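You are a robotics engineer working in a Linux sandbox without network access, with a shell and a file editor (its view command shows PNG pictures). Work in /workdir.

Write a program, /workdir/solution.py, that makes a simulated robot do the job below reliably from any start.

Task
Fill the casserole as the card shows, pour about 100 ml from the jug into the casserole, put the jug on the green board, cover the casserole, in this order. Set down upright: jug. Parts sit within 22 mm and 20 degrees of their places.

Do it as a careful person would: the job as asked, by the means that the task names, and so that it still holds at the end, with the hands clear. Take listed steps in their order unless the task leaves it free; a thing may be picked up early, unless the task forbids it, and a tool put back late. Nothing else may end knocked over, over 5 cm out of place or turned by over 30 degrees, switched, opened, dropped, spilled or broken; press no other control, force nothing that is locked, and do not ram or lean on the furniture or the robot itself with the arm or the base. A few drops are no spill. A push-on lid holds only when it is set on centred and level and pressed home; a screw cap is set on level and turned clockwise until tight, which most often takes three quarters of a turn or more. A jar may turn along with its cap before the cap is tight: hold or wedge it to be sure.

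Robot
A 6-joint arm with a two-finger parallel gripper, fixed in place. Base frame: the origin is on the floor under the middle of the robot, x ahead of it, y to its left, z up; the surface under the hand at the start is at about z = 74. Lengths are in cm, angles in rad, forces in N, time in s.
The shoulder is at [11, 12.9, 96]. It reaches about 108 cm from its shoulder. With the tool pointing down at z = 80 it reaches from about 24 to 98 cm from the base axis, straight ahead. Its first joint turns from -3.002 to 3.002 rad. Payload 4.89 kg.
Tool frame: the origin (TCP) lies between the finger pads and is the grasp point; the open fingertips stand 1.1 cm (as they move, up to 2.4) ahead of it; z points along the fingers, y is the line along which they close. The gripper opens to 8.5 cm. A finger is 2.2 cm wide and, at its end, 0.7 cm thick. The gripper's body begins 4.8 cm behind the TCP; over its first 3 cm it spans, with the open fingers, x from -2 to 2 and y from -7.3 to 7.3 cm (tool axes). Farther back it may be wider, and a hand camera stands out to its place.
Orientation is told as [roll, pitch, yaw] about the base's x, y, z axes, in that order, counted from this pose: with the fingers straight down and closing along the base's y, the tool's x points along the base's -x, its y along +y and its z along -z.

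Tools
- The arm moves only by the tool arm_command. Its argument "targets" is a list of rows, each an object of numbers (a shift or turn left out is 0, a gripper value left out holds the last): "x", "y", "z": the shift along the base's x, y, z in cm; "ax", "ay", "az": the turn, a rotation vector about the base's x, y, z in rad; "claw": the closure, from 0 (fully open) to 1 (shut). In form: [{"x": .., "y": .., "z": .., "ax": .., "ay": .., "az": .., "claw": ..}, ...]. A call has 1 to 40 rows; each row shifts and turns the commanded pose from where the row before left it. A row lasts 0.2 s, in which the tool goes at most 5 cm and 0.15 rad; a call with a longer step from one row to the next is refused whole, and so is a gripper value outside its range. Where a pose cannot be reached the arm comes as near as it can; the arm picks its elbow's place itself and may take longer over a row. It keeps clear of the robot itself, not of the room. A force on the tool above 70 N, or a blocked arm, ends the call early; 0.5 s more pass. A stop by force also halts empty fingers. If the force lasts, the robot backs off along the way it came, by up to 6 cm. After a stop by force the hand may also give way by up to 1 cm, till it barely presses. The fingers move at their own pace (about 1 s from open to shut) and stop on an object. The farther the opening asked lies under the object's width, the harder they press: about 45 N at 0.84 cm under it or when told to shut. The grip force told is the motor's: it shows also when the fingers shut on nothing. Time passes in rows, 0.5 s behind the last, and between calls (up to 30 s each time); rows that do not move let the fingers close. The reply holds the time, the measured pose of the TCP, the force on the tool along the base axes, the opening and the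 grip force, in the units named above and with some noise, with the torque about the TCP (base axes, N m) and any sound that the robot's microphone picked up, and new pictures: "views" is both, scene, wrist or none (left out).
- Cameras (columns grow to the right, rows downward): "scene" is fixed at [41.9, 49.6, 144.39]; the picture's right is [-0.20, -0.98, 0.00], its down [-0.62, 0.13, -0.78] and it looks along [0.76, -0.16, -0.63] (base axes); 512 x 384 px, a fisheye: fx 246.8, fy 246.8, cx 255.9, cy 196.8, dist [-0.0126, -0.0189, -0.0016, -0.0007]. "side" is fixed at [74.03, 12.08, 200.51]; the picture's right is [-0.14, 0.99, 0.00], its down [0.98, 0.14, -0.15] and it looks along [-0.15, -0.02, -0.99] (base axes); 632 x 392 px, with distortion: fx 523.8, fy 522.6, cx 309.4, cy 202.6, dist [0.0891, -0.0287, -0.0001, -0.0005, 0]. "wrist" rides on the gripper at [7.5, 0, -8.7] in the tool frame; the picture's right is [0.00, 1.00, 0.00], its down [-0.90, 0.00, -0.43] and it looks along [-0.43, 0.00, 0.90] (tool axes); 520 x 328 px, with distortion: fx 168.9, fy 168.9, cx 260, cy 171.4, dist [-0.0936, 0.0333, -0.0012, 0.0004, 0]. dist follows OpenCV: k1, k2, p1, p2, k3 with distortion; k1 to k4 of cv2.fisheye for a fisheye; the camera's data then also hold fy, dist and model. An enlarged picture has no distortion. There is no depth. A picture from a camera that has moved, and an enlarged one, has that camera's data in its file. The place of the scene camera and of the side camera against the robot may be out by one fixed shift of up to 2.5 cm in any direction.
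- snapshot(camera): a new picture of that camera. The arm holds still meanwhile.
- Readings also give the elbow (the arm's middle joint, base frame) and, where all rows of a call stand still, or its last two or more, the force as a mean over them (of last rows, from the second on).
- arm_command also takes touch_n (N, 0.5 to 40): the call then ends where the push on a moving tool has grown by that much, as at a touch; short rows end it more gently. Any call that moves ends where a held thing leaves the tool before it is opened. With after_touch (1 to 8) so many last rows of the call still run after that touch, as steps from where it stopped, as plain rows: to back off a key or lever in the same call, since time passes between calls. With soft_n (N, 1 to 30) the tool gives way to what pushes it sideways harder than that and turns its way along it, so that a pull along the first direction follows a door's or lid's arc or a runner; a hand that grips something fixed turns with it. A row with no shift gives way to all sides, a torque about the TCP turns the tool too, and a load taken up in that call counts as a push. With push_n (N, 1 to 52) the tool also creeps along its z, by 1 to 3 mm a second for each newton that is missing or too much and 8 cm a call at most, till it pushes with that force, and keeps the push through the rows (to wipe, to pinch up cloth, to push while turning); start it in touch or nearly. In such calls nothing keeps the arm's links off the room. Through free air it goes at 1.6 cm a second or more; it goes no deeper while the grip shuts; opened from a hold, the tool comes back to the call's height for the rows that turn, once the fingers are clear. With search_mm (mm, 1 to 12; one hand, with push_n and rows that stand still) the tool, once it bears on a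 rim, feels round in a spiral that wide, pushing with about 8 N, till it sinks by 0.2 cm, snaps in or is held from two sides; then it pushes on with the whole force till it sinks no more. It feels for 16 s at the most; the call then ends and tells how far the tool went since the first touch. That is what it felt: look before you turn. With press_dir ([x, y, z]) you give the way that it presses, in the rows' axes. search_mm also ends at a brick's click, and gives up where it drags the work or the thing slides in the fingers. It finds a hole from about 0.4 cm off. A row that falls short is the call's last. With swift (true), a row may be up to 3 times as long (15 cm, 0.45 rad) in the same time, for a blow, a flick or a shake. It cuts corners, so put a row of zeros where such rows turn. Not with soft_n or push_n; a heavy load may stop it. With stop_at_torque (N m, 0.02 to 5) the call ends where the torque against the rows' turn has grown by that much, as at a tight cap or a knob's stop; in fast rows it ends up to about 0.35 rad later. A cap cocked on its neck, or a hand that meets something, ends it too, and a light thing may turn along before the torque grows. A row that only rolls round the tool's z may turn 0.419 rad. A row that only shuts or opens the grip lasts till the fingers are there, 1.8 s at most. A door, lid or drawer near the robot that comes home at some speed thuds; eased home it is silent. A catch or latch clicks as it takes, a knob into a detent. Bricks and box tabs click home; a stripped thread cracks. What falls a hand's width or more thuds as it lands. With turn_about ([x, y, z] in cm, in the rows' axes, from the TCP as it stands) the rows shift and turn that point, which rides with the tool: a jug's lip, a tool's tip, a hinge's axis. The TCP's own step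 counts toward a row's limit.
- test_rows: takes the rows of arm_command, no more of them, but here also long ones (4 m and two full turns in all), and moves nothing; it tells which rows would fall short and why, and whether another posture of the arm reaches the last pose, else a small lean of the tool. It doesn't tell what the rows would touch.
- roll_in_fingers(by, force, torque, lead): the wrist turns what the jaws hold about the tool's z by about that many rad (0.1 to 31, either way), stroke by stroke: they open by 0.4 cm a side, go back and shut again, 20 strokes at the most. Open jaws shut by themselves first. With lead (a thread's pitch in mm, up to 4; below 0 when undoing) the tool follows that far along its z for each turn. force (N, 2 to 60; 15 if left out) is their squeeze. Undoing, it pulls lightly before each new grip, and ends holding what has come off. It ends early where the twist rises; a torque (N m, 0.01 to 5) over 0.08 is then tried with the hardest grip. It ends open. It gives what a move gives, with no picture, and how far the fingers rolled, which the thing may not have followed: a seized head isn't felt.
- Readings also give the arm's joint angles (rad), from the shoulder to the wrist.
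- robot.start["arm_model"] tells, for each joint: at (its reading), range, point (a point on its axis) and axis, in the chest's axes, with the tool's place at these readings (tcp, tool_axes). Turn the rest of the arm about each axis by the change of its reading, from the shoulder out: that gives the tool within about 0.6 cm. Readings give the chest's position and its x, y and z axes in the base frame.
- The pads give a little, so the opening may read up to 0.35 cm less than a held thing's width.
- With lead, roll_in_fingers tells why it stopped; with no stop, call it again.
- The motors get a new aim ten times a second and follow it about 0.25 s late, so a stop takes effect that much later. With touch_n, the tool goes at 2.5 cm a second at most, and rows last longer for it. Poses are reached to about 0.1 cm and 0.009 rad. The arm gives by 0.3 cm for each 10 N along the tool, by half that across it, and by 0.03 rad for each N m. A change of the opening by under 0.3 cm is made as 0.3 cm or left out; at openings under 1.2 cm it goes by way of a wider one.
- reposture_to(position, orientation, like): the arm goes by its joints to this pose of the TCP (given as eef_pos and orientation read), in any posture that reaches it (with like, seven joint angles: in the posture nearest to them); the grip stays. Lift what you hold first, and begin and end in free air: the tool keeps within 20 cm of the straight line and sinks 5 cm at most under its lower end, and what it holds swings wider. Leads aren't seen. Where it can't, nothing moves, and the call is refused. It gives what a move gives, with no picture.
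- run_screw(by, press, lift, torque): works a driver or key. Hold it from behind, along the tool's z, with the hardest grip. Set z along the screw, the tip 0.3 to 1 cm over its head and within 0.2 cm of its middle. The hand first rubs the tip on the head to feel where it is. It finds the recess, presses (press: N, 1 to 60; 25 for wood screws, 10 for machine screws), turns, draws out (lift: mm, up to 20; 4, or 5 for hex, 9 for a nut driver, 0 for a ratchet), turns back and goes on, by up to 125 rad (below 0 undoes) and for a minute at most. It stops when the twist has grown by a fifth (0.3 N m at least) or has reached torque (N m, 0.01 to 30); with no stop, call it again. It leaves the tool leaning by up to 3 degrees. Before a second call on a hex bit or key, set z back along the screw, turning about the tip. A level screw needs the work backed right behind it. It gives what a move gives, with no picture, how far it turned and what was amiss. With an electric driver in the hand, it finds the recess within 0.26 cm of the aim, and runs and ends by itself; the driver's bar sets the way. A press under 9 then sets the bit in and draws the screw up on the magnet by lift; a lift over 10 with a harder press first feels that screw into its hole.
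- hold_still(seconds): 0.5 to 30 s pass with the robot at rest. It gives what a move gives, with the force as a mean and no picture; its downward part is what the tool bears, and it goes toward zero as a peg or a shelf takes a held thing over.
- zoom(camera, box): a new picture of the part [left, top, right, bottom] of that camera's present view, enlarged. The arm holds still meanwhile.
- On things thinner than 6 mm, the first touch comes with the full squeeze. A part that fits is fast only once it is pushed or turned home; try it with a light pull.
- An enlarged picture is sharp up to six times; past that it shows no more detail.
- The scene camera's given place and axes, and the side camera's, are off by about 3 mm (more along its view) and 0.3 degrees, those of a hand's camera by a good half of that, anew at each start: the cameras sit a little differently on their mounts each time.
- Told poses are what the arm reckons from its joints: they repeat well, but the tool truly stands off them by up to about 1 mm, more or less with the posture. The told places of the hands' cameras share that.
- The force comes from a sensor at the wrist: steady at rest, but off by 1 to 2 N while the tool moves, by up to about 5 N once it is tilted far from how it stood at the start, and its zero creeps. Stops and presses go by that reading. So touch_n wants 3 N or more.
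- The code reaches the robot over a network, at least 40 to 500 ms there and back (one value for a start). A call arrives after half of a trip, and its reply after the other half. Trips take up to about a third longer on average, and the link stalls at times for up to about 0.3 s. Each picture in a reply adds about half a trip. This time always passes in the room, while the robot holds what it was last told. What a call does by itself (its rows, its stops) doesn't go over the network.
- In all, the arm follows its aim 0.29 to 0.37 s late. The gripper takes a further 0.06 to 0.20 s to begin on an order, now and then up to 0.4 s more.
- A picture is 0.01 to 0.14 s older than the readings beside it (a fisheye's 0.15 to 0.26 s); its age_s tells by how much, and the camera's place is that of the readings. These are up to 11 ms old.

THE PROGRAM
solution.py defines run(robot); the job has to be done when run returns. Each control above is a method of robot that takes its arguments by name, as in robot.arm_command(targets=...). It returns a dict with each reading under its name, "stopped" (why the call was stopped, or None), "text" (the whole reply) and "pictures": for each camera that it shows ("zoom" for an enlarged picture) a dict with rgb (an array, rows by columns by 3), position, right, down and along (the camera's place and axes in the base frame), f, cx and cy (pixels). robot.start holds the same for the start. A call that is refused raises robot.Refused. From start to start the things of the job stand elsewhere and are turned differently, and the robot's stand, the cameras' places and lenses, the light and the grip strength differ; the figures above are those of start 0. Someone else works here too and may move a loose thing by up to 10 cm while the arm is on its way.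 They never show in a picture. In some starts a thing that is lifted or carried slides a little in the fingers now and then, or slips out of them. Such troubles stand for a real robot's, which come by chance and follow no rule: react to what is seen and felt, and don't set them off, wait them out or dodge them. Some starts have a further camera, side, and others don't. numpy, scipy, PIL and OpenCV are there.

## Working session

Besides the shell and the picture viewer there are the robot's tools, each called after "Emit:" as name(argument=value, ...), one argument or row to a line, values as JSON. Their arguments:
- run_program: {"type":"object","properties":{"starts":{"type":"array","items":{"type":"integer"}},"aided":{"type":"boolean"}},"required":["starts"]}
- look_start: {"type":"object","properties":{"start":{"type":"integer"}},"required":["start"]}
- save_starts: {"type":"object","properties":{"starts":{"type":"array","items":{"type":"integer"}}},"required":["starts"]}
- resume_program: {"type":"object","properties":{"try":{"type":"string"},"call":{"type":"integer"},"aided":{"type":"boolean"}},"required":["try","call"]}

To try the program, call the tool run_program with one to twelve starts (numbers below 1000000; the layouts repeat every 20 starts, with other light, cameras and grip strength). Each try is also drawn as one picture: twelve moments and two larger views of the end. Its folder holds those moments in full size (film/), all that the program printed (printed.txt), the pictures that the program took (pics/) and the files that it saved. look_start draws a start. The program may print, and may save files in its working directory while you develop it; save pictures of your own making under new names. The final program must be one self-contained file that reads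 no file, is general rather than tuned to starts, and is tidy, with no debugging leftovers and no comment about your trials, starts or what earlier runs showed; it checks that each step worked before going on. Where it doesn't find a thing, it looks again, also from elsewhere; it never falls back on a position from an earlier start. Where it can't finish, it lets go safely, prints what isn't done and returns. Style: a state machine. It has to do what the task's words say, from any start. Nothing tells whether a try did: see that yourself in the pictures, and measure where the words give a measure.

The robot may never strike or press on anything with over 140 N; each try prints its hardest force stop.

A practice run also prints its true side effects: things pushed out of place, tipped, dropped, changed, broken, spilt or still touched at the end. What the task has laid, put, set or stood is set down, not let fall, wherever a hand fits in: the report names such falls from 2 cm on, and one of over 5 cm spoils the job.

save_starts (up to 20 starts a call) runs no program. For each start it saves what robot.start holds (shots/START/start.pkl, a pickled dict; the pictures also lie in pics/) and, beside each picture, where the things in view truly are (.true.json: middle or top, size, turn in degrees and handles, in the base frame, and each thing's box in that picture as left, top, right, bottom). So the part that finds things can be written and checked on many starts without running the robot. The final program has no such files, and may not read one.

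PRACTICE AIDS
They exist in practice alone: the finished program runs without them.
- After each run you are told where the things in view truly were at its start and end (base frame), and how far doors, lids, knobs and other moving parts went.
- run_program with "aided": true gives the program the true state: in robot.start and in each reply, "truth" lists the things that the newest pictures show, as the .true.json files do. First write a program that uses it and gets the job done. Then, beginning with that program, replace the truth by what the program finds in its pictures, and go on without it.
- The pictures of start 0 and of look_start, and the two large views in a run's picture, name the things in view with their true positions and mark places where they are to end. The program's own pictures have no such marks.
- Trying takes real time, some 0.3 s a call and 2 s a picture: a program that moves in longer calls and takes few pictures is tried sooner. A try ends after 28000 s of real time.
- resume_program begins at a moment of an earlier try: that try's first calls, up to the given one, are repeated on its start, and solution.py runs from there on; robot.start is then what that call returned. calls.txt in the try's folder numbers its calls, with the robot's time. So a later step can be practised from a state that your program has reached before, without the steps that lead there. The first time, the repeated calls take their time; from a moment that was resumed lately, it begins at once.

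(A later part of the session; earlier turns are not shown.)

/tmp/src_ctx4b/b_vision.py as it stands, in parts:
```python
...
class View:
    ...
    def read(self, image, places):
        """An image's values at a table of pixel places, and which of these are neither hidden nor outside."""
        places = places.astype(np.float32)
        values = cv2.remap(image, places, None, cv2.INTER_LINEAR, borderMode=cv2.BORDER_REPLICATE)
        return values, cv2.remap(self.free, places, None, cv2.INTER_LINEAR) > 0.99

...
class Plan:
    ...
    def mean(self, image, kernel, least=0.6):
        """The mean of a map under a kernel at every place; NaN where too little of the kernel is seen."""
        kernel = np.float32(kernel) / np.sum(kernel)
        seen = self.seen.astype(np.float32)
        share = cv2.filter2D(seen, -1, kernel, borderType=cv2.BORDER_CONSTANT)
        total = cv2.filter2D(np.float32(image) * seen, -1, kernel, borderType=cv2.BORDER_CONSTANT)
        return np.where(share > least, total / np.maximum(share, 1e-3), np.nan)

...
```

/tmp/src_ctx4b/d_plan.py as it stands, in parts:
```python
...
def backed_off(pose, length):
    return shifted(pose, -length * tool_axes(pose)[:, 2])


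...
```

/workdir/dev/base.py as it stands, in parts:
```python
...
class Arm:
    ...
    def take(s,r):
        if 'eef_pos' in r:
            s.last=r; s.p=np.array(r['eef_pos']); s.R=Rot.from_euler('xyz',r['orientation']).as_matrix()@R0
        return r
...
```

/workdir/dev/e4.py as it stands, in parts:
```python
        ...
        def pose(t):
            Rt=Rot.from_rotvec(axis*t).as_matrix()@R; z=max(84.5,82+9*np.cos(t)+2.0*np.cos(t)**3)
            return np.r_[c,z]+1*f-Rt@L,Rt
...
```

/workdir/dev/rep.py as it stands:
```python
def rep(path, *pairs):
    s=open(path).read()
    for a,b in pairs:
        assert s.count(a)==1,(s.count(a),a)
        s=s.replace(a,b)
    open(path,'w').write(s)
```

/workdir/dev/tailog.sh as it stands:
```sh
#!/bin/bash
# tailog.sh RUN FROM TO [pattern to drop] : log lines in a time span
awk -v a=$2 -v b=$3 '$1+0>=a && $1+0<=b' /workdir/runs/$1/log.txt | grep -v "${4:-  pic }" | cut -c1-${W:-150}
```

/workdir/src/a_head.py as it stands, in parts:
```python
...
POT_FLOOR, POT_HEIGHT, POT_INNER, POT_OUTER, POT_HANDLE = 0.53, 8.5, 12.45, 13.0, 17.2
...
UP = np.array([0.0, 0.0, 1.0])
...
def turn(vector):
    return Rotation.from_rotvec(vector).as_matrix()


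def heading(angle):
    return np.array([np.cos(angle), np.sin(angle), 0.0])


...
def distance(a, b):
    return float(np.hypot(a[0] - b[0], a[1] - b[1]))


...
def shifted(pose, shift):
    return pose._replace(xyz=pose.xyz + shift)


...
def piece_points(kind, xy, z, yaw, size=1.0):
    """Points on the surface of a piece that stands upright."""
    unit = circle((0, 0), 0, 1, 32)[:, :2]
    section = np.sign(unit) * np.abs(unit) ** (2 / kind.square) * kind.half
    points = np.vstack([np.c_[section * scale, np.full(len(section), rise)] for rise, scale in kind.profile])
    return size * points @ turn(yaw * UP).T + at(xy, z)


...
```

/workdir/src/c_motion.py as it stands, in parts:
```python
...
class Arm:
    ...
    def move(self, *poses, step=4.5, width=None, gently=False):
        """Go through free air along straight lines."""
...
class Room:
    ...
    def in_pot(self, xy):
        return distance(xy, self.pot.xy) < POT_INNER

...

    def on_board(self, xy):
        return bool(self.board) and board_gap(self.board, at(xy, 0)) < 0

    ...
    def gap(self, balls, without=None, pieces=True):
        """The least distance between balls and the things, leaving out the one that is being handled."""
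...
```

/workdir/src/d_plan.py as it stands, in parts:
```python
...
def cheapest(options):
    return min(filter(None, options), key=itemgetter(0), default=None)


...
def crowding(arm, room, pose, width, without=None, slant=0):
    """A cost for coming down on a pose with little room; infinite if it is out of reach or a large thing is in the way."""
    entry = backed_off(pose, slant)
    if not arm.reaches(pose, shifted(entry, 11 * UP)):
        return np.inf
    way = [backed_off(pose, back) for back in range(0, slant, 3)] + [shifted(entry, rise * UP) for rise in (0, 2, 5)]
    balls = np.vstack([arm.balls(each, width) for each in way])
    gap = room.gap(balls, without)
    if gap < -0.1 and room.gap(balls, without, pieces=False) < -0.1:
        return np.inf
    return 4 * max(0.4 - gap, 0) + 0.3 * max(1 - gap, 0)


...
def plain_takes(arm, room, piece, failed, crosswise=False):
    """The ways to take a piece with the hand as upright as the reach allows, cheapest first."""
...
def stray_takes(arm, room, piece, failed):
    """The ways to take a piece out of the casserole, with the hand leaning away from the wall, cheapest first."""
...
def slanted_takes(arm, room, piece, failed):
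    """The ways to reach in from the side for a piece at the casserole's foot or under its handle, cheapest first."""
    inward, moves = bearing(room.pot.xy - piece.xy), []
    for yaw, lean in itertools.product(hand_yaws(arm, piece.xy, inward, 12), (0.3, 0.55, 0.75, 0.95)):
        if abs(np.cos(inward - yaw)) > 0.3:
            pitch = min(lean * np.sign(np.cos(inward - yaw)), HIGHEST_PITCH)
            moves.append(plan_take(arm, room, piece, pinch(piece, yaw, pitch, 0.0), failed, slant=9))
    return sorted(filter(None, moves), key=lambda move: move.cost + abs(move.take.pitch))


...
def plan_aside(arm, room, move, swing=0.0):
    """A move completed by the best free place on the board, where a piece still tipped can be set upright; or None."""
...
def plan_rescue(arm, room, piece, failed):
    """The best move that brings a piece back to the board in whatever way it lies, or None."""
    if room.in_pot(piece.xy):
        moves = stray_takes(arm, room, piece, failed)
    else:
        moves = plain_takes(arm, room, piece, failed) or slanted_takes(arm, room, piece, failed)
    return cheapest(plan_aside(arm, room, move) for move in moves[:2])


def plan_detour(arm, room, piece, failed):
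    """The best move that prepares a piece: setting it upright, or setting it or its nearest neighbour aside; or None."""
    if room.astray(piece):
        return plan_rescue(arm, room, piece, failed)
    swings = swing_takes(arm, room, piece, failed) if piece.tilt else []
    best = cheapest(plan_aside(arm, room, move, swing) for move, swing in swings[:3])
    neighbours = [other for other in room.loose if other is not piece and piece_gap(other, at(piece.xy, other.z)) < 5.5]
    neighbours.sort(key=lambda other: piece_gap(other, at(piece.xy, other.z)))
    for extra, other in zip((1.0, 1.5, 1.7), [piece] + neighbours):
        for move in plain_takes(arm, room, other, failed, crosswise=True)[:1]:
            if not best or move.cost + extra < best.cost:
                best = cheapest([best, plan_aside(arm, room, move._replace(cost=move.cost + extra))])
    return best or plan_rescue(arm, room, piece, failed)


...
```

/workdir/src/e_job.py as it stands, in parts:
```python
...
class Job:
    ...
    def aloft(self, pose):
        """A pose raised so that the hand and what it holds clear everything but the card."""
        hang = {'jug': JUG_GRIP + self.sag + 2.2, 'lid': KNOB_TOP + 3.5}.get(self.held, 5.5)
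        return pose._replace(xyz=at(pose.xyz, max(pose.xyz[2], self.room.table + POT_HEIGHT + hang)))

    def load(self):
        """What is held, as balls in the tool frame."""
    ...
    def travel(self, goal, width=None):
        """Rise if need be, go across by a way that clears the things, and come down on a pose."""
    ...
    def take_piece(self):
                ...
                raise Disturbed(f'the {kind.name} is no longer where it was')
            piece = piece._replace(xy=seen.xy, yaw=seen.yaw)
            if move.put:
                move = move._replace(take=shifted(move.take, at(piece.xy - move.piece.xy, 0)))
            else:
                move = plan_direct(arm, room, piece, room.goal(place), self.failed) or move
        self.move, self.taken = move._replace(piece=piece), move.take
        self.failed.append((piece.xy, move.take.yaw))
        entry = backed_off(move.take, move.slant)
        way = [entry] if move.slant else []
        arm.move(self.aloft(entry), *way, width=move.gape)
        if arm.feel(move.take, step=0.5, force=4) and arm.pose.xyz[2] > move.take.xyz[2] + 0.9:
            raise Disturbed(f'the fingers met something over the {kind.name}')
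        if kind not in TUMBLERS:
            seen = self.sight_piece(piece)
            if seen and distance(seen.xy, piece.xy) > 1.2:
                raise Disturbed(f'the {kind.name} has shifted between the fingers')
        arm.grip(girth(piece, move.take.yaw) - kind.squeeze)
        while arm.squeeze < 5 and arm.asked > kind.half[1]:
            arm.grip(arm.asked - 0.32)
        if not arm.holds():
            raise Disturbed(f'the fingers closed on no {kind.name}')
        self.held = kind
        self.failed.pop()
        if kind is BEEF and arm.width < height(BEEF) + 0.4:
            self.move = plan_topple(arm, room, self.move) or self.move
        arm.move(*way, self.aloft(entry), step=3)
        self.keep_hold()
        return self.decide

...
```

```bash
cd /workdir && W=170 dev/tailog.sh 038_start64 92 220 'STATE decide' | head -120; python - <<'E'
import pickle
L=pickle.load(open('/workdir/runs/038_start64/data.pkl','rb'))['log']
for i in range(13,34):
    print(i,L[i]['by'],[(t['name'][:6],t['centre'],t['tilt'],t['yaw']) for t in L[i]['truth'] if t['name'][:4] in('sear','cass')])
E
```

```text
  93.2   # [ 46.79 -68.13  88.01] y-139 p-17 r0 w4.45/4.40 0.1N [ 0.4 -0.9 -1.2] 
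  93.2 FORCED DROP [beef joint, [5.00, 2.50], [[0, 0.90], [0.90, 1], [2.80, 1], [3.80, 0.86]], 3.60, [-27, 21, 0.15, [0.02, 0.40]], 1.20, 0.60, True] [ 46.79 -68.13  88.0
  93.2 DISTURBED the arm was stopped (forced)
  93.2 STATE recover
  94.7   # [ 46.79 -68.13  88.01] y-139 p-17 r0 w5.25/5.25 0.1N [ 0.3 -1.1 -0.9] 
  96.0   # [ 46.79 -68.13  88.01] y-139 p-17 r0 w5.25/5.25 0.2N [ 0.5 -1.5 -1.1] 
  96.0 STATE count_pieces
  99.0   # [ 26.36 -65.91 106.92] y-73 p-3 r-0 w8.53/8.53 0.0N [ 0.7 -0.4 -0.5] 
  99.0    pic 15 survey_board
  99.0      find_board -> [ 27.11 -68.61] z74.83 y130 q0.95
  99.0      find_pieces -> [beef joint[ 48.55 -66.19] z74.03 y42 q0.97, carrot round[ 30.51 -58.41] z74.83 y0 q0.96, potato half[ 34.83 -63.53] z74.83 y75 q0.93, potato h
  99.0 STATE choose_piece
  99.0 STATE take_piece
 104.8   # [ 48.57 -66.18  87.99] y-138 p-0 r0 w6.84/6.80 0.1N [ 0.2 -0.4  0.4] 
 104.8    pic 16 sight_piece
 104.8      find_pieces -> [beef joint[ 48.69 -66.25] z74.03 y41 q0.70]
 106.5   # [ 48.66 -66.28  88.08] y-139 p0 r0 w6.84/6.80 0.1N [ 0.2 -0.7  0.4] 
 111.7   # [ 48.64 -66.25  77.31] y-139 p0 r0 w6.84/6.80 0.1N [ 0.  -0.6  0.3] 
 111.7    pic 17 sight_piece
 111.7      find_pieces -> []
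 114.6   # [ 48.65 -66.27  77.33] y-139 p-0 r-0 w4.76/4.40 12.8N [ 0.1 -0.5  0. ] 
 116.5   # [ 48.76 -66.24  88.01] y-139 p0 r0 w4.76/4.40 13.3N [ 0.2 -0.7 -2.4] 
 116.5 STATE place_piece
 118.7   # [ 61.29 -51.24  87.97] y-138 p-0 r0 w4.76/4.40 13.7N [ 0.1 -0.9 -2.1] 
 118.7    pic 18 casserole_in_place
 118.7      track_pot -> [ 63.58 -53.61] z74.03 y-138 q0.97
 123.5   # [ 61.34 -51.19  79.98] y-137 p-0 r0 w4.76/4.40 13.1N [ 0.  -0.4 -1.1] stopped in row 17: the force on the tool changed by as much as was asked; the commanded p
 124.7   # [ 61.36 -51.19  79.95] y-137 p-0 r0 w4.76/4.40 13.3N [ 0.3 -0.3  0. ] stopped in row 3: the force on the tool changed by as much as was asked; the commanded po
 125.9   # [ 61.36 -51.21  79.92] y-137 p0 r-0 w4.76/4.40 13.0N [ 1.4 -0.6 -1.9] stopped in row 3: the force on the tool changed by as much as was asked; the commanded po
 125.9 DISTURBED something is in the way of the beef joint for place 2
 125.9 STATE recover
 128.0   # [ 61.32 -51.21  88.02] y-137 p-0 r0 w4.76/4.40 13.5N [ 0.6 -0.6 -1.9] 
 128.0 STATE set_aside
 131.4   # [ 16.54 -65.37  88.03] y-139 p0 r-0 w4.76/4.40 12.8N [ 0.6 -0.6 -2.3] 
 135.3   # [ 16.55 -65.58  81.03] y-139 p-0 r0 w4.76/4.40 13.0N [ 0.2 -0.9  0.8] stopped in row 16: the force on the tool changed by as much as was asked; the commanded p
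 136.6   # [ 16.55 -65.58  81.03] y-139 p-0 r0 w4.76/4.40 13.0N [ 0.3 -0.6  0.8] stopped in row 3: the force on the tool changed by as much as was asked; the commanded po
 137.8   # [ 16.55 -65.58  81.03] y-139 p-0 r0 w4.76/4.40 12.5N [ 0.3 -1.   0.7] stopped in row 3: the force on the tool changed by as much as was asked; the commanded po
 139.3   # [ 16.55 -65.57  81.02] y-138 p-0 r0 w5.59/5.60 0.2N [ 0.  -1.1  0.6] 
 141.1   # [ 16.54 -65.52  88.08] y-138 p-0 r0 w5.59/5.60 0.1N [ 0.2 -1.  -0.8] 
 141.1 STATE count_pieces
 144.2   # [ 26.25 -65.81 106.86] y-73 p-3 r0 w8.53/8.53 0.0N [ 0.1 -0.6 -1. ] 
 144.2    pic 19 survey_board
 144.2      find_board -> [ 27.12 -68.62] z74.83 y130 q0.95
 144.2      find_pieces -> [carrot round[ 30.42 -58.42] z74.83 y0 q0.94, potato half[ 34.85 -63.5 ] z74.83 y73 q0.90, shallot[ 34.02 -72.47] z74.83 y0 q0.90, shallot[ 29.
 148.7   # [ 16.78 -66.52 106.83] y-81 p-3 r-0 w8.53/8.53 0.0N [ 0.3 -0.7 -0.3] 
 148.7    pic 20 count_pieces
 148.7      find_pieces -> []
 152.9   # [ 63.71 -53.53  95.23] y-3 p-9 r-0 w8.53/8.53 0.0N [-0.8 -0.4  0.2] 
 152.9    pic 21 look_into_casserole
 152.9      track_pot -> [ 60.42 -53.86] z74.03 y-138 q0.99
 155.6   # [ 60.04 -53.6  105.27] y-45 p0 r0 w8.53/8.53 0.1N [ 0.4 -0.7 -0.9] 
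 155.6    pic 22 measure_casserole
 155.6      fit_pot -> [ 60.42 -53.86] z74.03 y40 q0.99
 155.6 DISTURBED the casserole has moved
 155.6 STATE recover
 157.2   # [ 60.05 -53.6  105.26] y-45 p0 r0 w8.53/8.53 0.2N [ 0.7 -0.6 -0.6] 
 158.4   # [ 60.05 -53.6  105.26] y-45 p0 r0 w8.53/8.53 0.1N [ 0.7 -0.3 -0.6] 
 158.4 STATE count_pieces
 161.2   # [ 26.32 -65.78 106.85] y-73 p-3 r0 w8.53/8.53 0.0N [ 1.2  0.  -0.8] 
 161.2    pic 23 survey_board
 161.2      find_board -> [ 27.13 -68.65] z74.83 y130 q0.95
 161.2      find_pieces -> [shallot[ 29.08 -76.65] z74.83 y0 q0.88, shallot[ 34.03 -72.55] z74.83 y0 q0.88, carrot round[ 15.85 -70.77] z74.83 y0 q0.81, potato half[ 25.0
 167.2   # [ 60.5  -53.82  95.21] y-5 p-9 r-0 w8.53/8.53 0.0N [-0.2  0.   0. ] 
 167.2    pic 24 look_into_casserole
 167.2      track_pot -> [ 60.45 -53.8 ] z74.03 y-140 q0.99
 167.2      find_pieces -> [beef joint[ 62.89 -56.55] z74.56 y37 q0.75]
 170.8   # [ 60.51 -54.    95.24] y-85 p-9 r-0 w8.53/8.53 0.0N [-0.1 -0.1 -0.5] 
 170.8    pic 25 look_into_casserole
 170.8      track_pot -> [ 60.51 -53.86] z74.03 y-140 q1.00
 173.6   # [ 64.07 -57.45  95.15] y-45 p-9 r0 w8.53/8.53 0.0N [ 0.3  0.3 -0.1] 
 173.6    pic 26 look_into_casserole
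 173.6      track_pot -> [ 60.48 -53.8 ] z74.03 y-140 q1.00
 173.6      find_pieces -> [beef joint[ 63.41 -56.18] z74.56 y39 q0.75]
 173.6 STATE choose_piece
 173.6 STATE search_piece
 177.2   # [ 26.69 -69.59  96.91] y-113 p-3 r0 w8.53/8.53 0.1N [ 0.9 -0.1 -0.2] 
 177.2    pic 27 search_piece
 177.2      find_pieces -> []
 177.2 STATE choose_piece
 177.2 STATE search_piece
 182.3   # [ 60.58 -53.84  95.25] y-5 p-9 r0 w8.53/8.53 0.0N [-0.1 -0.1 -0.4] 
 182.3    pic 28 look_into_casserole
 182.3      track_pot -> [ 60.45 -53.83] z74.03 y-140 q0.99
 182.3      find_pieces -> [beef joint[ 62.89 -56.56] z74.56 y36 q0.76]
 186.0   # [ 60.53 -54.01  95.23] y-84 p-8 r-0 w8.53/8.53 0.1N [ 0.3 -0.6 -0.5] 
 186.0    pic 29 look_into_casserole
 186.0      track_pot -> [ 60.51 -53.77] z74.03 y-140 q1.00
 188.8   # [ 64.05 -57.35  95.24] y-45 p-8 r0 w8.53/8.53 0.0N [ 0.  -0.1 -0.1] 
 188.8    pic 30 look_into_casserole
 188.8      track_pot -> [ 60.51 -53.77] z74.03 y-140 q1.00
 188.8      find_pieces -> [beef joint[ 62.87 -56.56] z74.56 y38 q0.82]
 188.8 STATE choose_piece
 188.8 STATE search_piece
 192.3   # [ 38.51 -81.18  89.26] y-68 p-0 r0 w8.53/8.53 0.0N [ 0.5  0.1 -0.2] 
 192.3    pic 31 search_piece
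 192.3      find_pieces -> []
 192.3 STATE choose_piece
 192.3 STATE search_piece
 195.7   # [ 31.71 -53.59 115.25] y-64 p0 r0 w8.53/8.53 0.2N [ 0.3 -0.4 -0.2] 
 195.7    pic 32 lookouts
 195.7      find_pieces -> [beef joint[ 62.44 -56.4 ] z74.56 y31 q0.59]
 195.7 STATE choose_piece
 195.7 STATE search_piece
 199.7   # [  6.3  -79.05 115.21] y-90 p-0 r-0 w8.53/8.53 0.1N [0.8 0.  0. ] 
 199.7    pic 33 lookouts
 199.7      find_pieces -> []
 199.7 STATE choose_piece
 199.7 STATE search_piece
 205.2   # [ 44.12 -34.26 115.24] y-42 p-0 r0 w8.53/8.53 0.1N [ 0.3 -0.4 -0.2] 
 205.2    pic 34 lookouts
 205.2      find_pieces -> [beef joint[ 62.48 -56.49] z74.56 y39 q0.56]
 205.2 STATE choose_piece
 205.2 STATE search_piece
 208.8   # [ 70.55 -31.92 115.23] y-26 p0 r-0 w8.53/8.53 0.1N [ 0.5 -0.7  0. ] 
 208.8    pic 35 lookouts
 208.8      find_pieces -> [beef joint[ 62.7  -56.66] z74.56 y40 q0.66]
 208.8 STATE choose_piece
 208.8 STATE search_piece
 214.1   # [ 27.97 -69.18  96.92] y-33 p-3 r0 w8.53/8.53 0.0N [0.7 0.1 0.2] 
 214.1    pic 36 search_piece
13 sight_piece [('casser', [63.5, -53.6, 78.3], 0, -138.0), ('seared', [66.0, -56.0, 76.4], 0, 41.0), ('seared', [23.3, -54.8, 76.7], 0, 38.0)]
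14 sight_piece [('casser', [63.5, -53.6, 78.3], 0, -138.0), ('seared', [66.0, -56.0, 76.4], 0, 41.0), ('seared', [23.3, -54.8, 76.7], 0, 38.0)]
15 survey_board [('casser', [63.5, -53.6, 78.3], 0, -138.0), ('seared', [66.0, -56.0, 76.4], 0, 41.0), ('seared', [48.6, -66.2, 75.9], 0, 42.0)]
16 sight_piece [('casser', [63.5, -53.6, 78.3], 0, -138.0), ('seared', [66.0, -56.0, 76.4], 0, 41.0), ('seared', [48.6, -66.2, 75.9], 0, 42.0)]
17 sight_piece [('casser', [63.5, -53.6, 78.3], 0, -138.0), ('seared', [66.0, -56.0, 76.4], 0, 41.0), ('seared', [48.6, -66.2, 75.9], 0, 42.0)]
18 casserole_in_place [('casser', [63.6, -53.6, 78.3], 0, -138.0), ('seared', [66.0, -55.9, 76.4], 0, 41.0), ('seared', [61.4, -51.2, 86.5], 145, -137.0)]
19 survey_board [('casser', [60.5, -53.8, 78.3], 0, -140.0), ('seared', [62.8, -56.3, 76.4], 0, 38.0), ('seared', [18.1, -64.9, 79.8], 90, 131.0)]
20 count_pieces [('casser', [60.5, -53.8, 78.3], 0, -140.0), ('seared', [62.8, -56.3, 76.4], 0, 38.0), ('seared', [18.1, -64.9, 79.8], 90, 131.0)]
21 look_into_casserole [('casser', [60.5, -53.8, 78.3], 0, -140.0), ('seared', [62.8, -56.3, 76.4], 0, 38.0), ('seared', [18.1, -64.9, 79.8], 90, 131.0)]
22 measure_casserole [('casser', [60.5, -53.8, 78.3], 0, -140.0), ('seared', [62.8, -56.3, 76.4], 0, 38.0), ('seared', [18.1, -64.9, 79.8], 90, 131.0)]
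23 survey_board [('casser', [60.5, -53.8, 78.3], 0, -140.0), ('seared', [62.8, -56.3, 76.4], 0, 38.0), ('seared', [18.1, -64.9, 79.8], 90, 131.0)]
24 look_into_casserole [('casser', [60.5, -53.8, 78.3], 0, -140.0), ('seared', [62.8, -56.3, 76.4], 0, 38.0), ('seared', [18.1, -64.9, 79.8], 90, 131.0)]
25 look_into_casserole [('casser', [60.5, -53.8, 78.3], 0, -140.0), ('seared', [62.8, -56.3, 76.4], 0, 38.0), ('seared', [18.1, -64.9, 79.8], 90, 131.0)]
26 look_into_casserole [('casser', [60.5, -53.8, 78.3], 0, -140.0), ('seared', [62.8, -56.3, 76.4], 0, 38.0), ('seared', [18.1, -64.9, 79.8], 90, 131.0)]
27 search_piece [('casser', [60.5, -53.8, 78.3], 0, -140.0), ('seared', [62.8, -56.3, 76.4], 0, 38.0), ('seared', [18.1, -64.9, 79.8], 90, 131.0)]
28 look_into_casserole [('casser', [60.5, -53.8, 78.3], 0, -140.0), ('seared', [62.8, -56.3, 76.4], 0, 38.0), ('seared', [18.1, -64.9, 79.8], 90, 131.0)]
29 look_into_casserole [('casser', [60.5, -53.8, 78.3], 0, -140.0), ('seared', [62.8, -56.3, 76.4], 0, 38.0), ('seared', [18.1, -64.9, 79.8], 90, 131.0)]
30 look_into_casserole [('casser', [60.5, -53.8, 78.3], 0, -140.0), ('seared', [62.8, -56.3, 76.4], 0, 38.0), ('seared', [18.1, -64.9, 79.8], 90, 131.0)]
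31 search_piece [('casser', [60.5, -53.8, 78.3], 0, -140.0), ('seared', [62.8, -56.3, 76.4], 0, 38.0), ('seared', [18.1, -64.9, 79.8], 90, 131.0)]
32 lookouts [('casser', [60.5, -53.8, 78.3], 0, -140.0), ('seared', [62.8, -56.3, 76.4], 0, 38.0), ('seared', [18.1, -64.9, 79.8], 90, 131.0)]
33 lookouts [('casser', [60.5, -53.8, 78.3], 0, -140.0), ('seared', [62.8, -56.3, 76.4], 0, 38.0), ('seared', [18.1, -64.9, 79.8], 90, 131.0)]
```

```bash
cd /workdir && W=170 dev/tailog.sh 038_start65 1086 1170 'STATE decide' | head -70; python - <<'E'
import pickle
L=pickle.load(open('/workdir/runs/038_start65/data.pkl','rb'))['log']
for i in range(len(L)):
  if 1080<L[i]['t']<1220: print(i,L[i]['by'],[(t['name'][:6],t['centre'],t['tilt'],t['yaw']) for t in L[i]['truth'] if t['name'][:4] in('peel','cass')])
E
```

```text
1086.5   # [55.24 -4.13 88.1 ] y48 p17 r-0 w2.59/2.63 0.1N [1.4 1.7 0.2] 
1086.5 FORCED DROP [shallot, [1.53, 1.53], [[0, 0.62], [0.30, 0.84], [0.80, 0.98], [1.40, 1], [2, 0.87], [2.50, 0.70], [3.20, 0.20]], 2, [26, 25, 0.28, [0.02, 9]], 0.50, 
1086.5 DISTURBED the arm was stopped (forced)
1086.5 STATE recover
1088.1   # [55.24 -4.13 88.1 ] y48 p17 r-0 w3.41/3.39 0.2N [1.5 1.8 0.4] 
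1089.6   # [55.24 -4.12 88.1 ] y48 p17 r-0 w3.41/3.39 0.1N [1.2 1.8 0.2] 
1089.6 STATE count_pieces
1093.2   # [ 78.41 -29.13 106.84] y-22 p-3 r0 w8.52/8.52 0.0N [0.9 1.2 1.1] 
1093.2    pic 115 survey_board
1093.2      find_board -> [ 81.28 -30.23] z74.83 y105 q0.95
1093.2      find_pieces -> [carrot round[ 73.28 -38.63] z74.83 y0 q0.97, carrot round[ 91.78 -33.68] z74.83 y0 q0.91, herb bundle[ 82.56 -36.14] z74.83 y103 q0.80]
1098.4   # [ 56.31  -4.28 106.83] y-5 p-3 r0 w8.52/8.52 0.1N [0.8 0.7 0.1] 
1098.4    pic 116 count_pieces
1098.4      find_pieces -> [shallot[57.44 -1.52] z74.03 y0 q0.98]
1098.4 STATE examine_piece
1101.7   # [ 57.   -20.12  89.28] y-2 p-0 r-0 w8.52/8.52 0.1N [0.7 1.3 0.7] 
1101.7    pic 117 examine_piece
1104.8   # [64.99 -1.84 89.24] y-2 p-0 r-0 w8.52/8.52 0.1N [0.4 1.1 0.8] 
1104.8    pic 118 examine_piece
1107.8   # [58.12 17.09 89.26] y-2 p-0 r-0 w8.52/8.52 0.1N [0.7 0.7 0.2] 
1107.8    pic 119 examine_piece
1107.8      fit_tumbled -> shallot[57.61 -1.46] z74.03 y-96 q0.74
1107.8 STATE choose_piece
1107.8      plan_detour -> [5.74, shallot[57.61 -1.46] z74.03 y-96 q0.74, [56.71 -1.47 77.77] y58 p19 r-32, 4.86, 0, [ 70.13 -28.59  78.57] y58 p19 r-32, 0.00]
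1107.8 STATE take_piece
1115.3   # [56.82 -1.54 88.14] y-122 p-19 r32 w4.92/4.86 0.1N [1.8 2.4 0.1] 
1115.3    pic 120 sight_piece
1115.3      find_pieces -> [shallot[57.58 -1.61] z74.03 y0 q0.67]
1123.3   # [57.11 -1.55 88.14] y58 p8 r-14 w4.92/4.86 0.1N [ 1.4  1.6 -0.3] 
1126.5   # [57.18 -1.57 83.74] y58 p8 r-14 w4.92/4.86 0.3N [1.1 1.1 1.6] stopped in row 11: the force on the tool changed by as much as was asked; the commanded pose now 
1126.5 DISTURBED the fingers met something over the shallot
1126.5 STATE recover
1128.1   # [57.18 -1.57 83.74] y58 p8 r-14 w5.71/5.72 0.0N [0.5 1.3 0.1] 
1130.0   # [57.14 -1.55 88.  ] y58 p8 r-14 w5.71/5.72 0.1N [0.5 1.1 0.6] 
1130.0 STATE count_pieces
1134.0   # [ 78.45 -29.11 106.87] y-22 p-3 r0 w8.52/8.52 0.1N [0.4 1.  0.3] 
1134.0    pic 121 survey_board
1134.0      find_board -> [ 81.27 -30.21] z74.83 y105 q0.95
1134.0      find_pieces -> [carrot round[ 73.27 -38.61] z74.83 y0 q0.97, carrot round[ 91.83 -33.69] z74.83 y0 q0.91, herb bundle[ 82.55 -36.12] z74.83 y102 q0.81]
1138.9   # [ 58.14  -1.6  106.84] y-2 p-3 r0 w8.52/8.52 0.1N [1.1 0.3 0. ] 
1138.9    pic 122 count_pieces
1138.9      find_pieces -> [shallot[57.54 -1.55] z74.03 y0 q0.97, shallot[75.98  8.5 ] z74.56 y0 q0.79]
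1138.9 STATE examine_piece
1142.4   # [ 57.24 -20.23  89.24] y-2 p-0 r-0 w8.52/8.52 0.0N [ 0.9  1.1 -0.2] 
1142.4    pic 123 examine_piece
1145.5   # [64.97 -1.76 89.24] y-1 p-0 r0 w8.52/8.52 0.1N [0.4 0.5 0. ] 
1145.5    pic 124 examine_piece
1148.6   # [58.31 17.   89.22] y-2 p-0 r-0 w8.52/8.52 0.1N [ 0.9  0.3 -0.1] 
1148.6    pic 125 examine_piece
1148.6      fit_tumbled -> shallot[57.61 -1.47] z74.03 y-96 q0.74
1148.6 STATE choose_piece
1148.6      plan_detour -> [7.67, shallot[57.61 -1.47] z74.03 y-96 q0.74, [56.7  -1.48 77.77] y58 p19 r-32, 4.86, 0, [ 71.59 -19.39  78.57] y58 p19 r-32, 0.00]
1148.6 STATE take_piece
1156.0   # [56.83 -1.45 88.12] y-121 p-18 r32 w4.80/4.86 0.1N [0.7 2.3 0.5] 
1156.0    pic 126 sight_piece
1156.0      find_pieces -> [shallot[57.55 -1.64] z74.03 y0 q0.64]
1164.1   # [57.06 -1.73 88.08] y58 p8 r-14 w4.80/4.86 0.1N [0.6 1.6 1. ] 
1167.3   # [57.09 -1.75 83.73] y58 p8 r-14 w4.80/4.86 0.4N [0.8 1.  1.2] stopped in row 11: the force on the tool changed by as much as was asked; the commanded pose now 
1167.3 DISTURBED the fingers met something over the shallot
1167.3 STATE recover
1169.0   # [57.1  -1.75 83.74] y58 p8 r-14 w5.59/5.60 0.0N [1.2 0.9 0.5] 
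115 survey_board [('casser', [67.1, 8.9, 78.3], 0, -93.0), ('peeled', [75.9, 8.5, 76.2], 0, -143.0), ('peeled', [57.5, -1.4, 75.6], 0, 124.0)]
116 count_pieces [('casser', [67.1, 8.9, 78.3], 0, -93.0), ('peeled', [75.9, 8.5, 76.2], 0, -143.0), ('peeled', [57.5, -1.4, 75.6], 0, 124.0)]
117 examine_piece [('casser', [67.1, 8.9, 78.3], 0, -93.0), ('peeled', [75.9, 8.5, 76.2], 0, -143.0), ('peeled', [57.5, -1.4, 75.6], 0, 124.0)]
118 examine_piece [('casser', [67.1, 8.9, 78.3], 0, -93.0), ('peeled', [75.9, 8.5, 76.2], 0, -143.0), ('peeled', [57.5, -1.4, 75.6], 0, 124.0)]
119 examine_piece [('casser', [67.1, 8.9, 78.3], 0, -93.0), ('peeled', [75.9, 8.5, 76.2], 0, -143.0), ('peeled', [57.5, -1.4, 75.6], 0, 124.0)]
120 sight_piece [('casser', [67.1, 8.9, 78.3], 0, -93.0), ('peeled', [75.9, 8.5, 76.2], 0, -143.0), ('peeled', [57.5, -1.4, 75.6], 0, 124.0)]
121 survey_board [('casser', [67.1, 8.9, 78.3], 0, -93.0), ('peeled', [75.9, 8.5, 76.2], 0, -143.0), ('peeled', [57.5, -1.4, 75.6], 0, 124.0)]
122 count_pieces [('casser', [67.1, 8.9, 78.3], 0, -93.0), ('peeled', [75.9, 8.5, 76.2], 0, -143.0), ('peeled', [57.5, -1.4, 75.6], 0, 124.0)]
123 examine_piece [('casser', [67.1, 8.9, 78.3], 0, -93.0), ('peeled', [75.9, 8.5, 76.2], 0, -143.0), ('peeled', [57.5, -1.4, 75.6], 0, 124.0)]
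124 examine_piece [('casser', [67.1, 8.9, 78.3], 0, -93.0), ('peeled', [75.9, 8.5, 76.2], 0, -143.0), ('peeled', [57.5, -1.4, 75.6], 0, 124.0)]
125 examine_piece [('casser', [67.1, 8.9, 78.3], 0, -93.0), ('peeled', [75.9, 8.5, 76.2], 0, -143.0), ('peeled', [57.5, -1.4, 75.6], 0, 124.0)]
126 sight_piece [('casser', [67.1, 8.9, 78.3], 0, -93.0), ('peeled', [75.9, 8.5, 76.2], 0, -143.0), ('peeled', [57.5, -1.4, 75.6], 0, 124.0)]
127 survey_board [('casser', [67.1, 8.9, 78.3], 0, -93.0), ('peeled', [75.9, 8.5, 76.2], 0, -143.0), ('peeled', [57.5, -1.4, 75.6], 0, 124.0)]
128 count_pieces [('casser', [67.1, 8.9, 78.3], 0, -93.0), ('peeled', [75.9, 8.5, 76.2], 0, -143.0), ('peeled', [57.5, -1.4, 75.6], 0, 124.0)]
129 examine_piece [('casser', [67.1, 8.9, 78.3], 0, -93.0), ('peeled', [75.9, 8.5, 76.2], 0, -143.0), ('peeled', [57.5, -1.4, 75.6], 0, 124.0)]
130 examine_piece [('casser', [67.1, 8.9, 78.3], 0, -93.0), ('peeled', [75.9, 8.5, 76.2], 0, -143.0), ('peeled', [57.5, -1.4, 75.6], 0, 124.0)]
131 examine_piece [('casser', [67.1, 8.9, 78.3], 0, -93.0), ('peeled', [75.9, 8.5, 76.2], 0, -143.0), ('peeled', [57.5, -1.4, 75.6], 0, 124.0)]
132 sight_piece [('casser', [67.1, 8.9, 78.3], 0, -93.0), ('peeled', [75.9, 8.5, 76.2], 0, -143.0), ('peeled', [57.5, -1.4, 75.6], 0, 124.0)]
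133 survey_board [('casser', [67.1, 8.9, 78.3], 0, -93.0), ('peeled', [75.9, 8.5, 76.2], 0, -143.0), ('peeled', [57.5, -1.4, 75.6], 0, 124.0)]
```

```bash
cd /workdir && python - <<'E'
exec(open('dev/rep.py').read())
rep('src/c_motion.py',
('''    def on_board(self, xy):''','''    def overhang(self, piece):
        """The shift that brings a piece out from under a handle of the casserole."""
        points = piece_points(piece.kind, piece.xy - self.pot.xy, 0, piece.yaw)
        right, ahead, _ = (points @ turn(self.pot.yaw * UP)).T
        depth = np.max(POT_HANDLE + 1 - np.abs(right), where=np.abs(ahead) < 5.5, initial=0)
        return depth * (not self.in_pot(piece.xy)) * np.sign(right.mean()) * heading(self.pot.yaw)

    def on_board(self, xy):'''))
rep('src/d_plan.py',
('''    gap = room.gap(balls, without)
    if gap < -0.1 and room.gap(balls, without, pieces=False) < -0.1:
''','''    gap, least = room.gap(balls, without), -0.1 if room.in_pot(pose.xyz) else 0.25
    if gap < least and room.gap(balls, without, pieces=False) < least:
'''),
('''    return sorted(filter(None, moves), key=lambda move: move.cost + abs(move.take.pitch))
''','''    moves = [move._replace(cost=move.cost + 1 + abs(move.take.pitch)) for move in moves if move]
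    return sorted(moves, key=itemgetter(0))
'''),
('''        moves = stray_takes(arm, room, piece, failed)
    else:
        moves = plain_takes(arm, room, piece, failed) or slanted_takes(arm, room, piece, failed)
    return cheapest(plan_aside(arm, room, move) for move in moves[:2])
''','''        moves = stray_takes(arm, room, piece, failed)
    else:
        moves = plain_takes(arm, room, piece, failed) + slanted_takes(arm, room, piece, failed)
    return cheapest(plan_aside(arm, room, move) for move in sorted(moves, key=itemgetter(0))[:2])
'''),
('''    return best or plan_rescue(arm, room, piece, failed)
''','''    if not best or distance(piece.xy, room.pot.xy) < POT_HANDLE + 3:
        best = cheapest([best, plan_rescue(arm, room, piece, failed)])
    return best
'''))
rep('src/e_job.py',
('''        arm.move(*way, self.aloft(entry), step=3)
''','''        overhang = room.overhang(piece)
        way_out = shifted(arm.pose, overhang + UP) if overhang.any() else backed_off(arm.pose, move.slant)
        arm.move(way_out, self.aloft(way_out), step=3)
'''),
('''        way = [entry] if move.slant else []
        arm.move(self.aloft(entry), *way, width=move.gape)
''','''        arm.move(self.aloft(entry), *[entry] * bool(move.slant), width=move.gape)
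'''))
E
./mk.sh dev/x_handle.py; W=200 dev/tailog.sh 038_start62 812 825 | head -30
```

```text
2025 solution.py
 812.2   # [ 68.32 -53.72  77.02] y-74 p0 r0 w3.84/3.84 0.1N [-0.7 -0.3  0.5] 
 814.3   # [ 68.35 -53.75  88.02] y-74 p0 r0 w3.84/3.84 0.1N [-0.5 -0.1 -0.8] 
 814.3 STATE check_piece
 814.3      find_pieces -> [potato half[ 68.34 -53.88] z74.57 y108 q0.84]
 814.3 STATE decide
 814.3 STATE choose_piece
 814.3 STATE take_piece
 818.8   # [ 38.03 -87.27  88.02] y-164 p-1 r8 w5.05/5.04 0.2N [-0.3 -0.2 -0.1] 
 818.8      find_pieces -> [potato half[ 38.1  -87.46] z74.84 y194 q1.00]
 821.5   # [ 37.96 -87.04  87.99] y-125 p-0 r5 w5.05/5.04 0.1N [-0.8 -0.6 -0.3] 
 821.5 DISTURBED the arm did not get there
 821.5 STATE recover
 823.0   # [ 37.96 -87.03  88.  ] y-125 p-0 r5 w5.85/5.85 0.1N [-0.7 -0.6 -0.6] 
 824.3   # [ 37.96 -87.03  88.  ] y-125 p-0 r5 w5.85/5.85 0.0N [-0.4 -0.6 -0.4] 
 824.3 STATE decide
 824.3 STATE count_pieces
```

```bash
cd /workdir && python - <<'E'
exec(open('dev/rep.py').read())
rep('src/e_job.py',
('''        entry = backed_off(move.take, move.slant)
        arm.move(self.aloft(entry), *[entry] * bool(move.slant), width=move.gape)
''','''        entry = backed_off(move.take, move.slant)
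        self.travel(entry if move.slant else self.aloft(entry), move.gape)
'''))
E
./mk.sh dev/x_handle.py
```

```text
2025 solution.py
```

Emit:
run_program(
  starts=[64,65,67,70],
  aided=true,
)

```text
start 64: the program ran to its end; ended at 1092 s after 515 calls; force stops 0; side effects: none; picture: runs/039_start64/film.png
truly, at the start (base frame, cm): casserole middle [63.5, -53.6, 78.3], turned -138.0 degrees; seared beef joint middle [13.4, -63.2, 76.7], turned 44.0 degrees; seared beef joint middle [23.3, -54.8, 76.7], turned 38.0 degrees; carrot chunk middle [28.4, -85.6, 76.2], turned 97.0 degrees; carrot chunk middle [33.2, -81.4, 76.2], turned 44.0 degrees; carrot chunk middle [38.1, -77.3, 76.2], turned -176.0 degrees; carrot chunk middle [43.0, -73.2, 76.2], turned 93.0 degrees; carrot chunk middle [24.3, -80.8, 76.2], turned 86.0 degrees; potato half middle [20.2, -76.0, 76.0], turned 132.0 degrees; potato half middle [25.1, -71.8, 76.0], turned -138.0 degrees; potato half middle [29.9, -67.7, 76.0], turned 156.0 degrees; potato half middle [34.8, -63.6, 76.0], turned 76.0 degrees; potato half middle [38.9, -68.4, 76.0], turned 147.0 degrees; peeled shallot middle [29.2, -76.6, 76.4], turned 47.0 degrees; peeled shallot middle [34.0, -72.5, 76.4], turned 128.0 degrees; carrot round middle [15.9, -70.9, 75.4], turned 154.0 degrees
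truly, at the end (base frame, cm): casserole middle [63.6, -53.6, 78.3], turned -138.0 degrees; seared beef joint middle [66.2, -56.0, 76.4], turned 41.0 degrees; seared beef joint middle [61.6, -51.0, 76.4], turned 37.0 degrees; carrot chunk middle [72.0, -56.2, 75.9], turned 154.0 degrees; carrot chunk middle [72.3, -51.7, 75.9], turned 134.0 degrees; carrot chunk middle [70.3, -47.5, 75.9], turned 112.0 degrees; carrot chunk middle [66.4, -45.0, 75.9], turned 47.0 degrees; carrot chunk middle [61.7, -44.8, 75.9], turned 85.0 degrees; potato half middle [61.1, -62.1, 75.8], turned 71.0 degrees; potato half middle [57.3, -59.7, 75.8], turned -134.0 degrees; potato half middle [54.9, -55.6, 75.8], turned -169.0 degrees; potato half middle [55.2, -50.9, 75.8], turned -15.0 degrees; potato half middle [65.5, -62.3, 75.8], turned 101.0 degrees; peeled shallot middle [57.8, -47.3, 76.2], turned 66.0 degrees; peeled shallot middle [69.7, -60.2, 76.2], turned 122.0 degrees; carrot round middle [64.1, -57.4, 78.9], turned 152.0 degrees
left beef joint at -2 19.1
94 again: the arm was stopped (forced)
114 again: the beef joint has shifted between the fingers
left potato half at -2 14.9
617 again: the arm was stopped (forced)
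692 again: the fingers met something over the potato half
left potato half at -56 15.0
788 again: the arm was stopped (forced)
left shallot at -10 15.3
864 again: the arm was stopped (forced)
left shallot at -57 15.7
910 again: the arm was stopped (forced)

start 65: the program ran to its end; ended at 1481 s after 612 calls; force stops 0; side effects: none; picture: runs/039_start65/film.png
truly, at the start (base frame, cm): casserole middle [67.1, 8.9, 78.3], turned -93.0 degrees; seared beef joint middle [90.8, -41.6, 76.7], turned -162.0 degrees; seared beef joint middle [78.2, -45.0, 76.7], turned -167.0 degrees; carrot chunk middle [86.9, -15.0, 76.2], turned -108.0 degrees; carrot chunk middle [80.7, -16.7, 76.2], turned -161.0 degrees; carrot chunk middle [74.5, -18.4, 76.2], turned -22.0 degrees; carrot chunk middle [68.3, -20.0, 76.2], turned -112.0 degrees; carrot chunk middle [88.5, -21.1, 76.2], turned -120.0 degrees; potato half middle [90.1, -27.2, 76.0], turned -74.0 degrees; potato half middle [84.0, -28.9, 76.0], turned 17.0 degrees; potato half middle [77.8, -30.5, 76.0], turned -49.0 degrees; potato half middle [71.6, -32.2, 76.0], turned -129.0 degrees; potato half middle [70.0, -26.1, 76.0], turned -58.0 degrees; peeled shallot middle [82.3, -22.8, 76.4], turned -158.0 degrees; peeled shallot middle [76.1, -24.4, 76.4], turned -78.0 degrees; carrot round middle [91.9, -33.7, 75.4], turned -52.0 degrees
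truly, at the end (base frame, cm): casserole middle [67.1, 8.9, 78.3], turned -93.0 degrees; seared beef joint middle [63.8, 8.6, 76.4], turned -93.0 degrees; seared beef joint middle [70.3, 8.7, 76.4], turned -92.0 degrees; carrot chunk middle [59.6, 13.8, 75.9], turned 91.0 degrees; carrot chunk middle [71.8, 16.3, 75.9], turned -95.0 degrees; carrot chunk middle [67.5, 17.7, 75.9], turned 81.0 degrees; carrot chunk middle [62.9, 17.0, 75.9], turned -160.0 degrees; carrot chunk middle [74.8, 13.0, 75.9], turned -77.0 degrees; potato half middle [74.6, 4.2, 75.8], turned -31.0 degrees; potato half middle [59.0, 4.7, 75.8], turned -155.0 degrees; potato half middle [71.4, 1.2, 75.8], turned -59.0 degrees; potato half middle [66.9, -0.1, 75.8], turned -95.0 degrees; potato half middle [62.3, 1.2, 75.8], turned 58.0 degrees; peeled shallot middle [75.9, 8.5, 76.2], turned 116.0 degrees; peeled shallot middle [58.1, 9.3, 76.2], turned 3.0 degrees; carrot round middle [70.1, 6.6, 78.9], turned -41.0 degrees
left carrot chunk at -9 14.7
177 again: the arm was stopped (forced)
222 again: the fingers closed on no carrot chunk
left potato half at -9 15.9
597 again: the arm was stopped (forced)
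left shallot at 9 14.6
885 again: the arm was stopped (forced)
left shallot at -42 14.9
937 again: the arm was stopped (forced)
1028 again: the fingers met something over the shallot
left shallot at 27 14.7
1147 again: the arm was stopped (forced)
1348 again: the arm was stopped (stopped in row 5: the held thing left the tool; the commanded pose is now the measured one)

start 67: the program ran to its end; ended at 1370 s after 608 calls; force stops 0; side effects: none; picture: runs/039_start67/film.png
truly, at the start (base frame, cm): casserole middle [69.7, 15.0, 78.3], turned -88.0 degrees; seared beef joint middle [52.6, -20.9, 76.7], turned 25.0 degrees; seared beef joint middle [64.7, -16.0, 76.7], turned 20.0 degrees; carrot chunk middle [59.8, -46.8, 76.2], turned 79.0 degrees; carrot chunk middle [65.7, -44.4, 76.2], turned 26.0 degrees; carrot chunk middle [71.6, -42.0, 76.2], turned 165.0 degrees; carrot chunk middle [77.6, -39.6, 76.2], turned 75.0 degrees; carrot chunk middle [57.4, -40.9, 76.2], turned 67.0 degrees; potato half middle [55.0, -35.1, 76.0], turned 113.0 degrees; potato half middle [61.0, -32.7, 76.0], turned -156.0 degrees; potato half middle [66.9, -30.3, 76.0], turned 138.0 degrees; potato half middle [72.8, -27.9, 76.0], turned 58.0 degrees; potato half middle [75.2, -33.7, 76.0], turned 129.0 degrees; peeled shallot middle [63.3, -38.5, 76.4], turned 29.0 degrees; peeled shallot middle [69.3, -36.1, 76.4], turned 109.0 degrees; carrot round middle [52.5, -28.9, 75.4], turned 135.0 degrees
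truly, at the end (base frame, cm): casserole middle [69.7, 15.0, 78.3], turned -88.0 degrees; seared beef joint middle [66.3, 14.7, 76.4], turned -87.0 degrees; seared beef joint middle [72.9, 15.0, 76.4], turned 92.0 degrees; carrot chunk middle [61.6, 19.2, 75.9], turned 30.0 degrees; carrot chunk middle [69.4, 24.0, 75.9], turned -26.0 degrees; carrot chunk middle [73.8, 22.7, 75.9], turned -101.0 degrees; carrot chunk middle [77.1, 19.9, 75.9], turned 136.0 degrees; carrot chunk middle [64.9, 22.6, 75.9], turned 48.0 degrees; potato half middle [65.7, 7.0, 75.8], turned 62.0 degrees; potato half middle [70.1, 5.9, 75.8], turned -88.0 degrees; potato half middle [74.6, 7.7, 75.8], turned 118.0 degrees; potato half middle [62.0, 10.1, 75.8], turned -148.0 degrees; potato half middle [77.6, 11.0, 75.8], turned 144.0 degrees; peeled shallot middle [60.7, 14.6, 76.2], turned 145.0 degrees; peeled shallot middle [78.5, 15.5, 76.2], turned 141.0 degrees; carrot round middle [66.3, 17.2, 78.9], turned 164.0 degrees
left beef joint at 25 18.0
93 again: the arm was stopped (forced)
left carrot chunk at 17 14.3
261 again: the arm was stopped (forced)
left potato half at -28 15.3
492 again: the arm was stopped (forced)
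left potato half at -13 16.1
677 again: the arm was stopped (forced)
809 again: the arm was stopped (stopped in row 6: the held thing left the tool; the commanded pose is now the measured one)
846 again: the arm was stopped (stopped in row 11: the held thing left the tool; the commanded pose is now the measured one)
left shallot at -12 15.0
1013 again: the arm was stopped (forced)
1165 again: the arm was stopped (stopped in row 5: the held thing left the tool; the commanded pose is now the measured one)
1262 again: the arm was stopped (stopped in row 6: the held thing left the tool; the commanded pose is now the measured one)
Stopped: could not find the herb bundle for place 17. Not done: filling the casserole, pouring the wine, putting the jug on the board, covering the casserole.

start 70: the program ran to its end; ended at 1126 s after 532 calls; force stops 0; side effects: none; picture: runs/039_start70/film.png
truly, at the start (base frame, cm): casserole middle [64.3, 14.3, 78.3], turned -89.0 degrees; seared beef joint middle [56.6, -32.3, 76.7], turned 100.0 degrees; seared beef joint middle [55.2, -19.4, 76.7], turned 94.0 degrees; carrot chunk middle [83.5, -32.4, 76.2], turned 153.0 degrees; carrot chunk middle [82.8, -26.0, 76.2], turned 100.0 degrees; carrot chunk middle [82.1, -19.7, 76.2], turned -120.0 degrees; carrot chunk middle [81.4, -13.3, 76.2], turned 149.0 degrees; carrot chunk middle [77.2, -33.1, 76.2], turned 142.0 degrees; potato half middle [71.0, -33.8, 76.0], turned -172.0 degrees; potato half middle [70.3, -27.5, 76.0], turned -82.0 degrees; potato half middle [69.5, -21.1, 76.0], turned -148.0 degrees; potato half middle [68.8, -14.7, 76.0], turned 132.0 degrees; potato half middle [75.1, -14.0, 76.0], turned -157.0 degrees; peeled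 shallot middle [76.5, -26.7, 76.4], turned 103.0 degrees; peeled shallot middle [75.8, -20.4, 76.4], turned -176.0 degrees; carrot round middle [64.3, -34.6, 75.4], turned -150.0 degrees
truly, at the end (base frame, cm): casserole middle [64.3, 14.3, 78.3], turned -89.0 degrees; seared beef joint middle [67.7, 14.6, 76.4], turned 89.0 degrees; seared beef joint middle [61.1, 14.2, 76.4], turned 91.0 degrees; carrot chunk middle [71.9, 18.8, 75.9], turned -153.0 degrees; carrot chunk middle [68.8, 22.0, 75.9], turned 179.0 degrees; carrot chunk middle [59.8, 22.1, 75.9], turned -165.0 degrees; carrot chunk middle [56.5, 18.8, 75.9], turned 134.0 degrees; carrot chunk middle [64.3, 23.3, 75.9], turned 78.0 degrees; potato half middle [56.7, 9.8, 75.8], turned -152.0 degrees; potato half middle [69.0, 6.6, 75.8], turned -58.0 degrees; potato half middle [64.6, 5.3, 75.8], turned -92.0 degrees; potato half middle [60.1, 6.4, 75.8], turned -113.0 degrees; potato half middle [72.1, 9.9, 75.8], turned 147.0 degrees; peeled shallot middle [73.3, 14.4, 76.2], turned 124.0 degrees; peeled shallot middle [55.3, 14.2, 76.2], turned 67.0 degrees; carrot round middle [67.5, 12.1, 78.9], turned -125.0 degrees
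left carrot chunk at 7 15.1
234 again: the arm was stopped (forced)
left potato half at 15 15.3
391 again: the arm was stopped (forced)
left potato half at -19 15.6
520 again: the arm was stopped (forced)
left shallot at -20 15.2
705 again: the arm was stopped (forced)
802 again: the arm was stopped (stopped in row 6: the held thing left the tool; the commanded pose is now the measured one)
left shallot at 11 15.6
882 again: the arm was stopped (forced)
911 again: the fingers met something over the shallot
```

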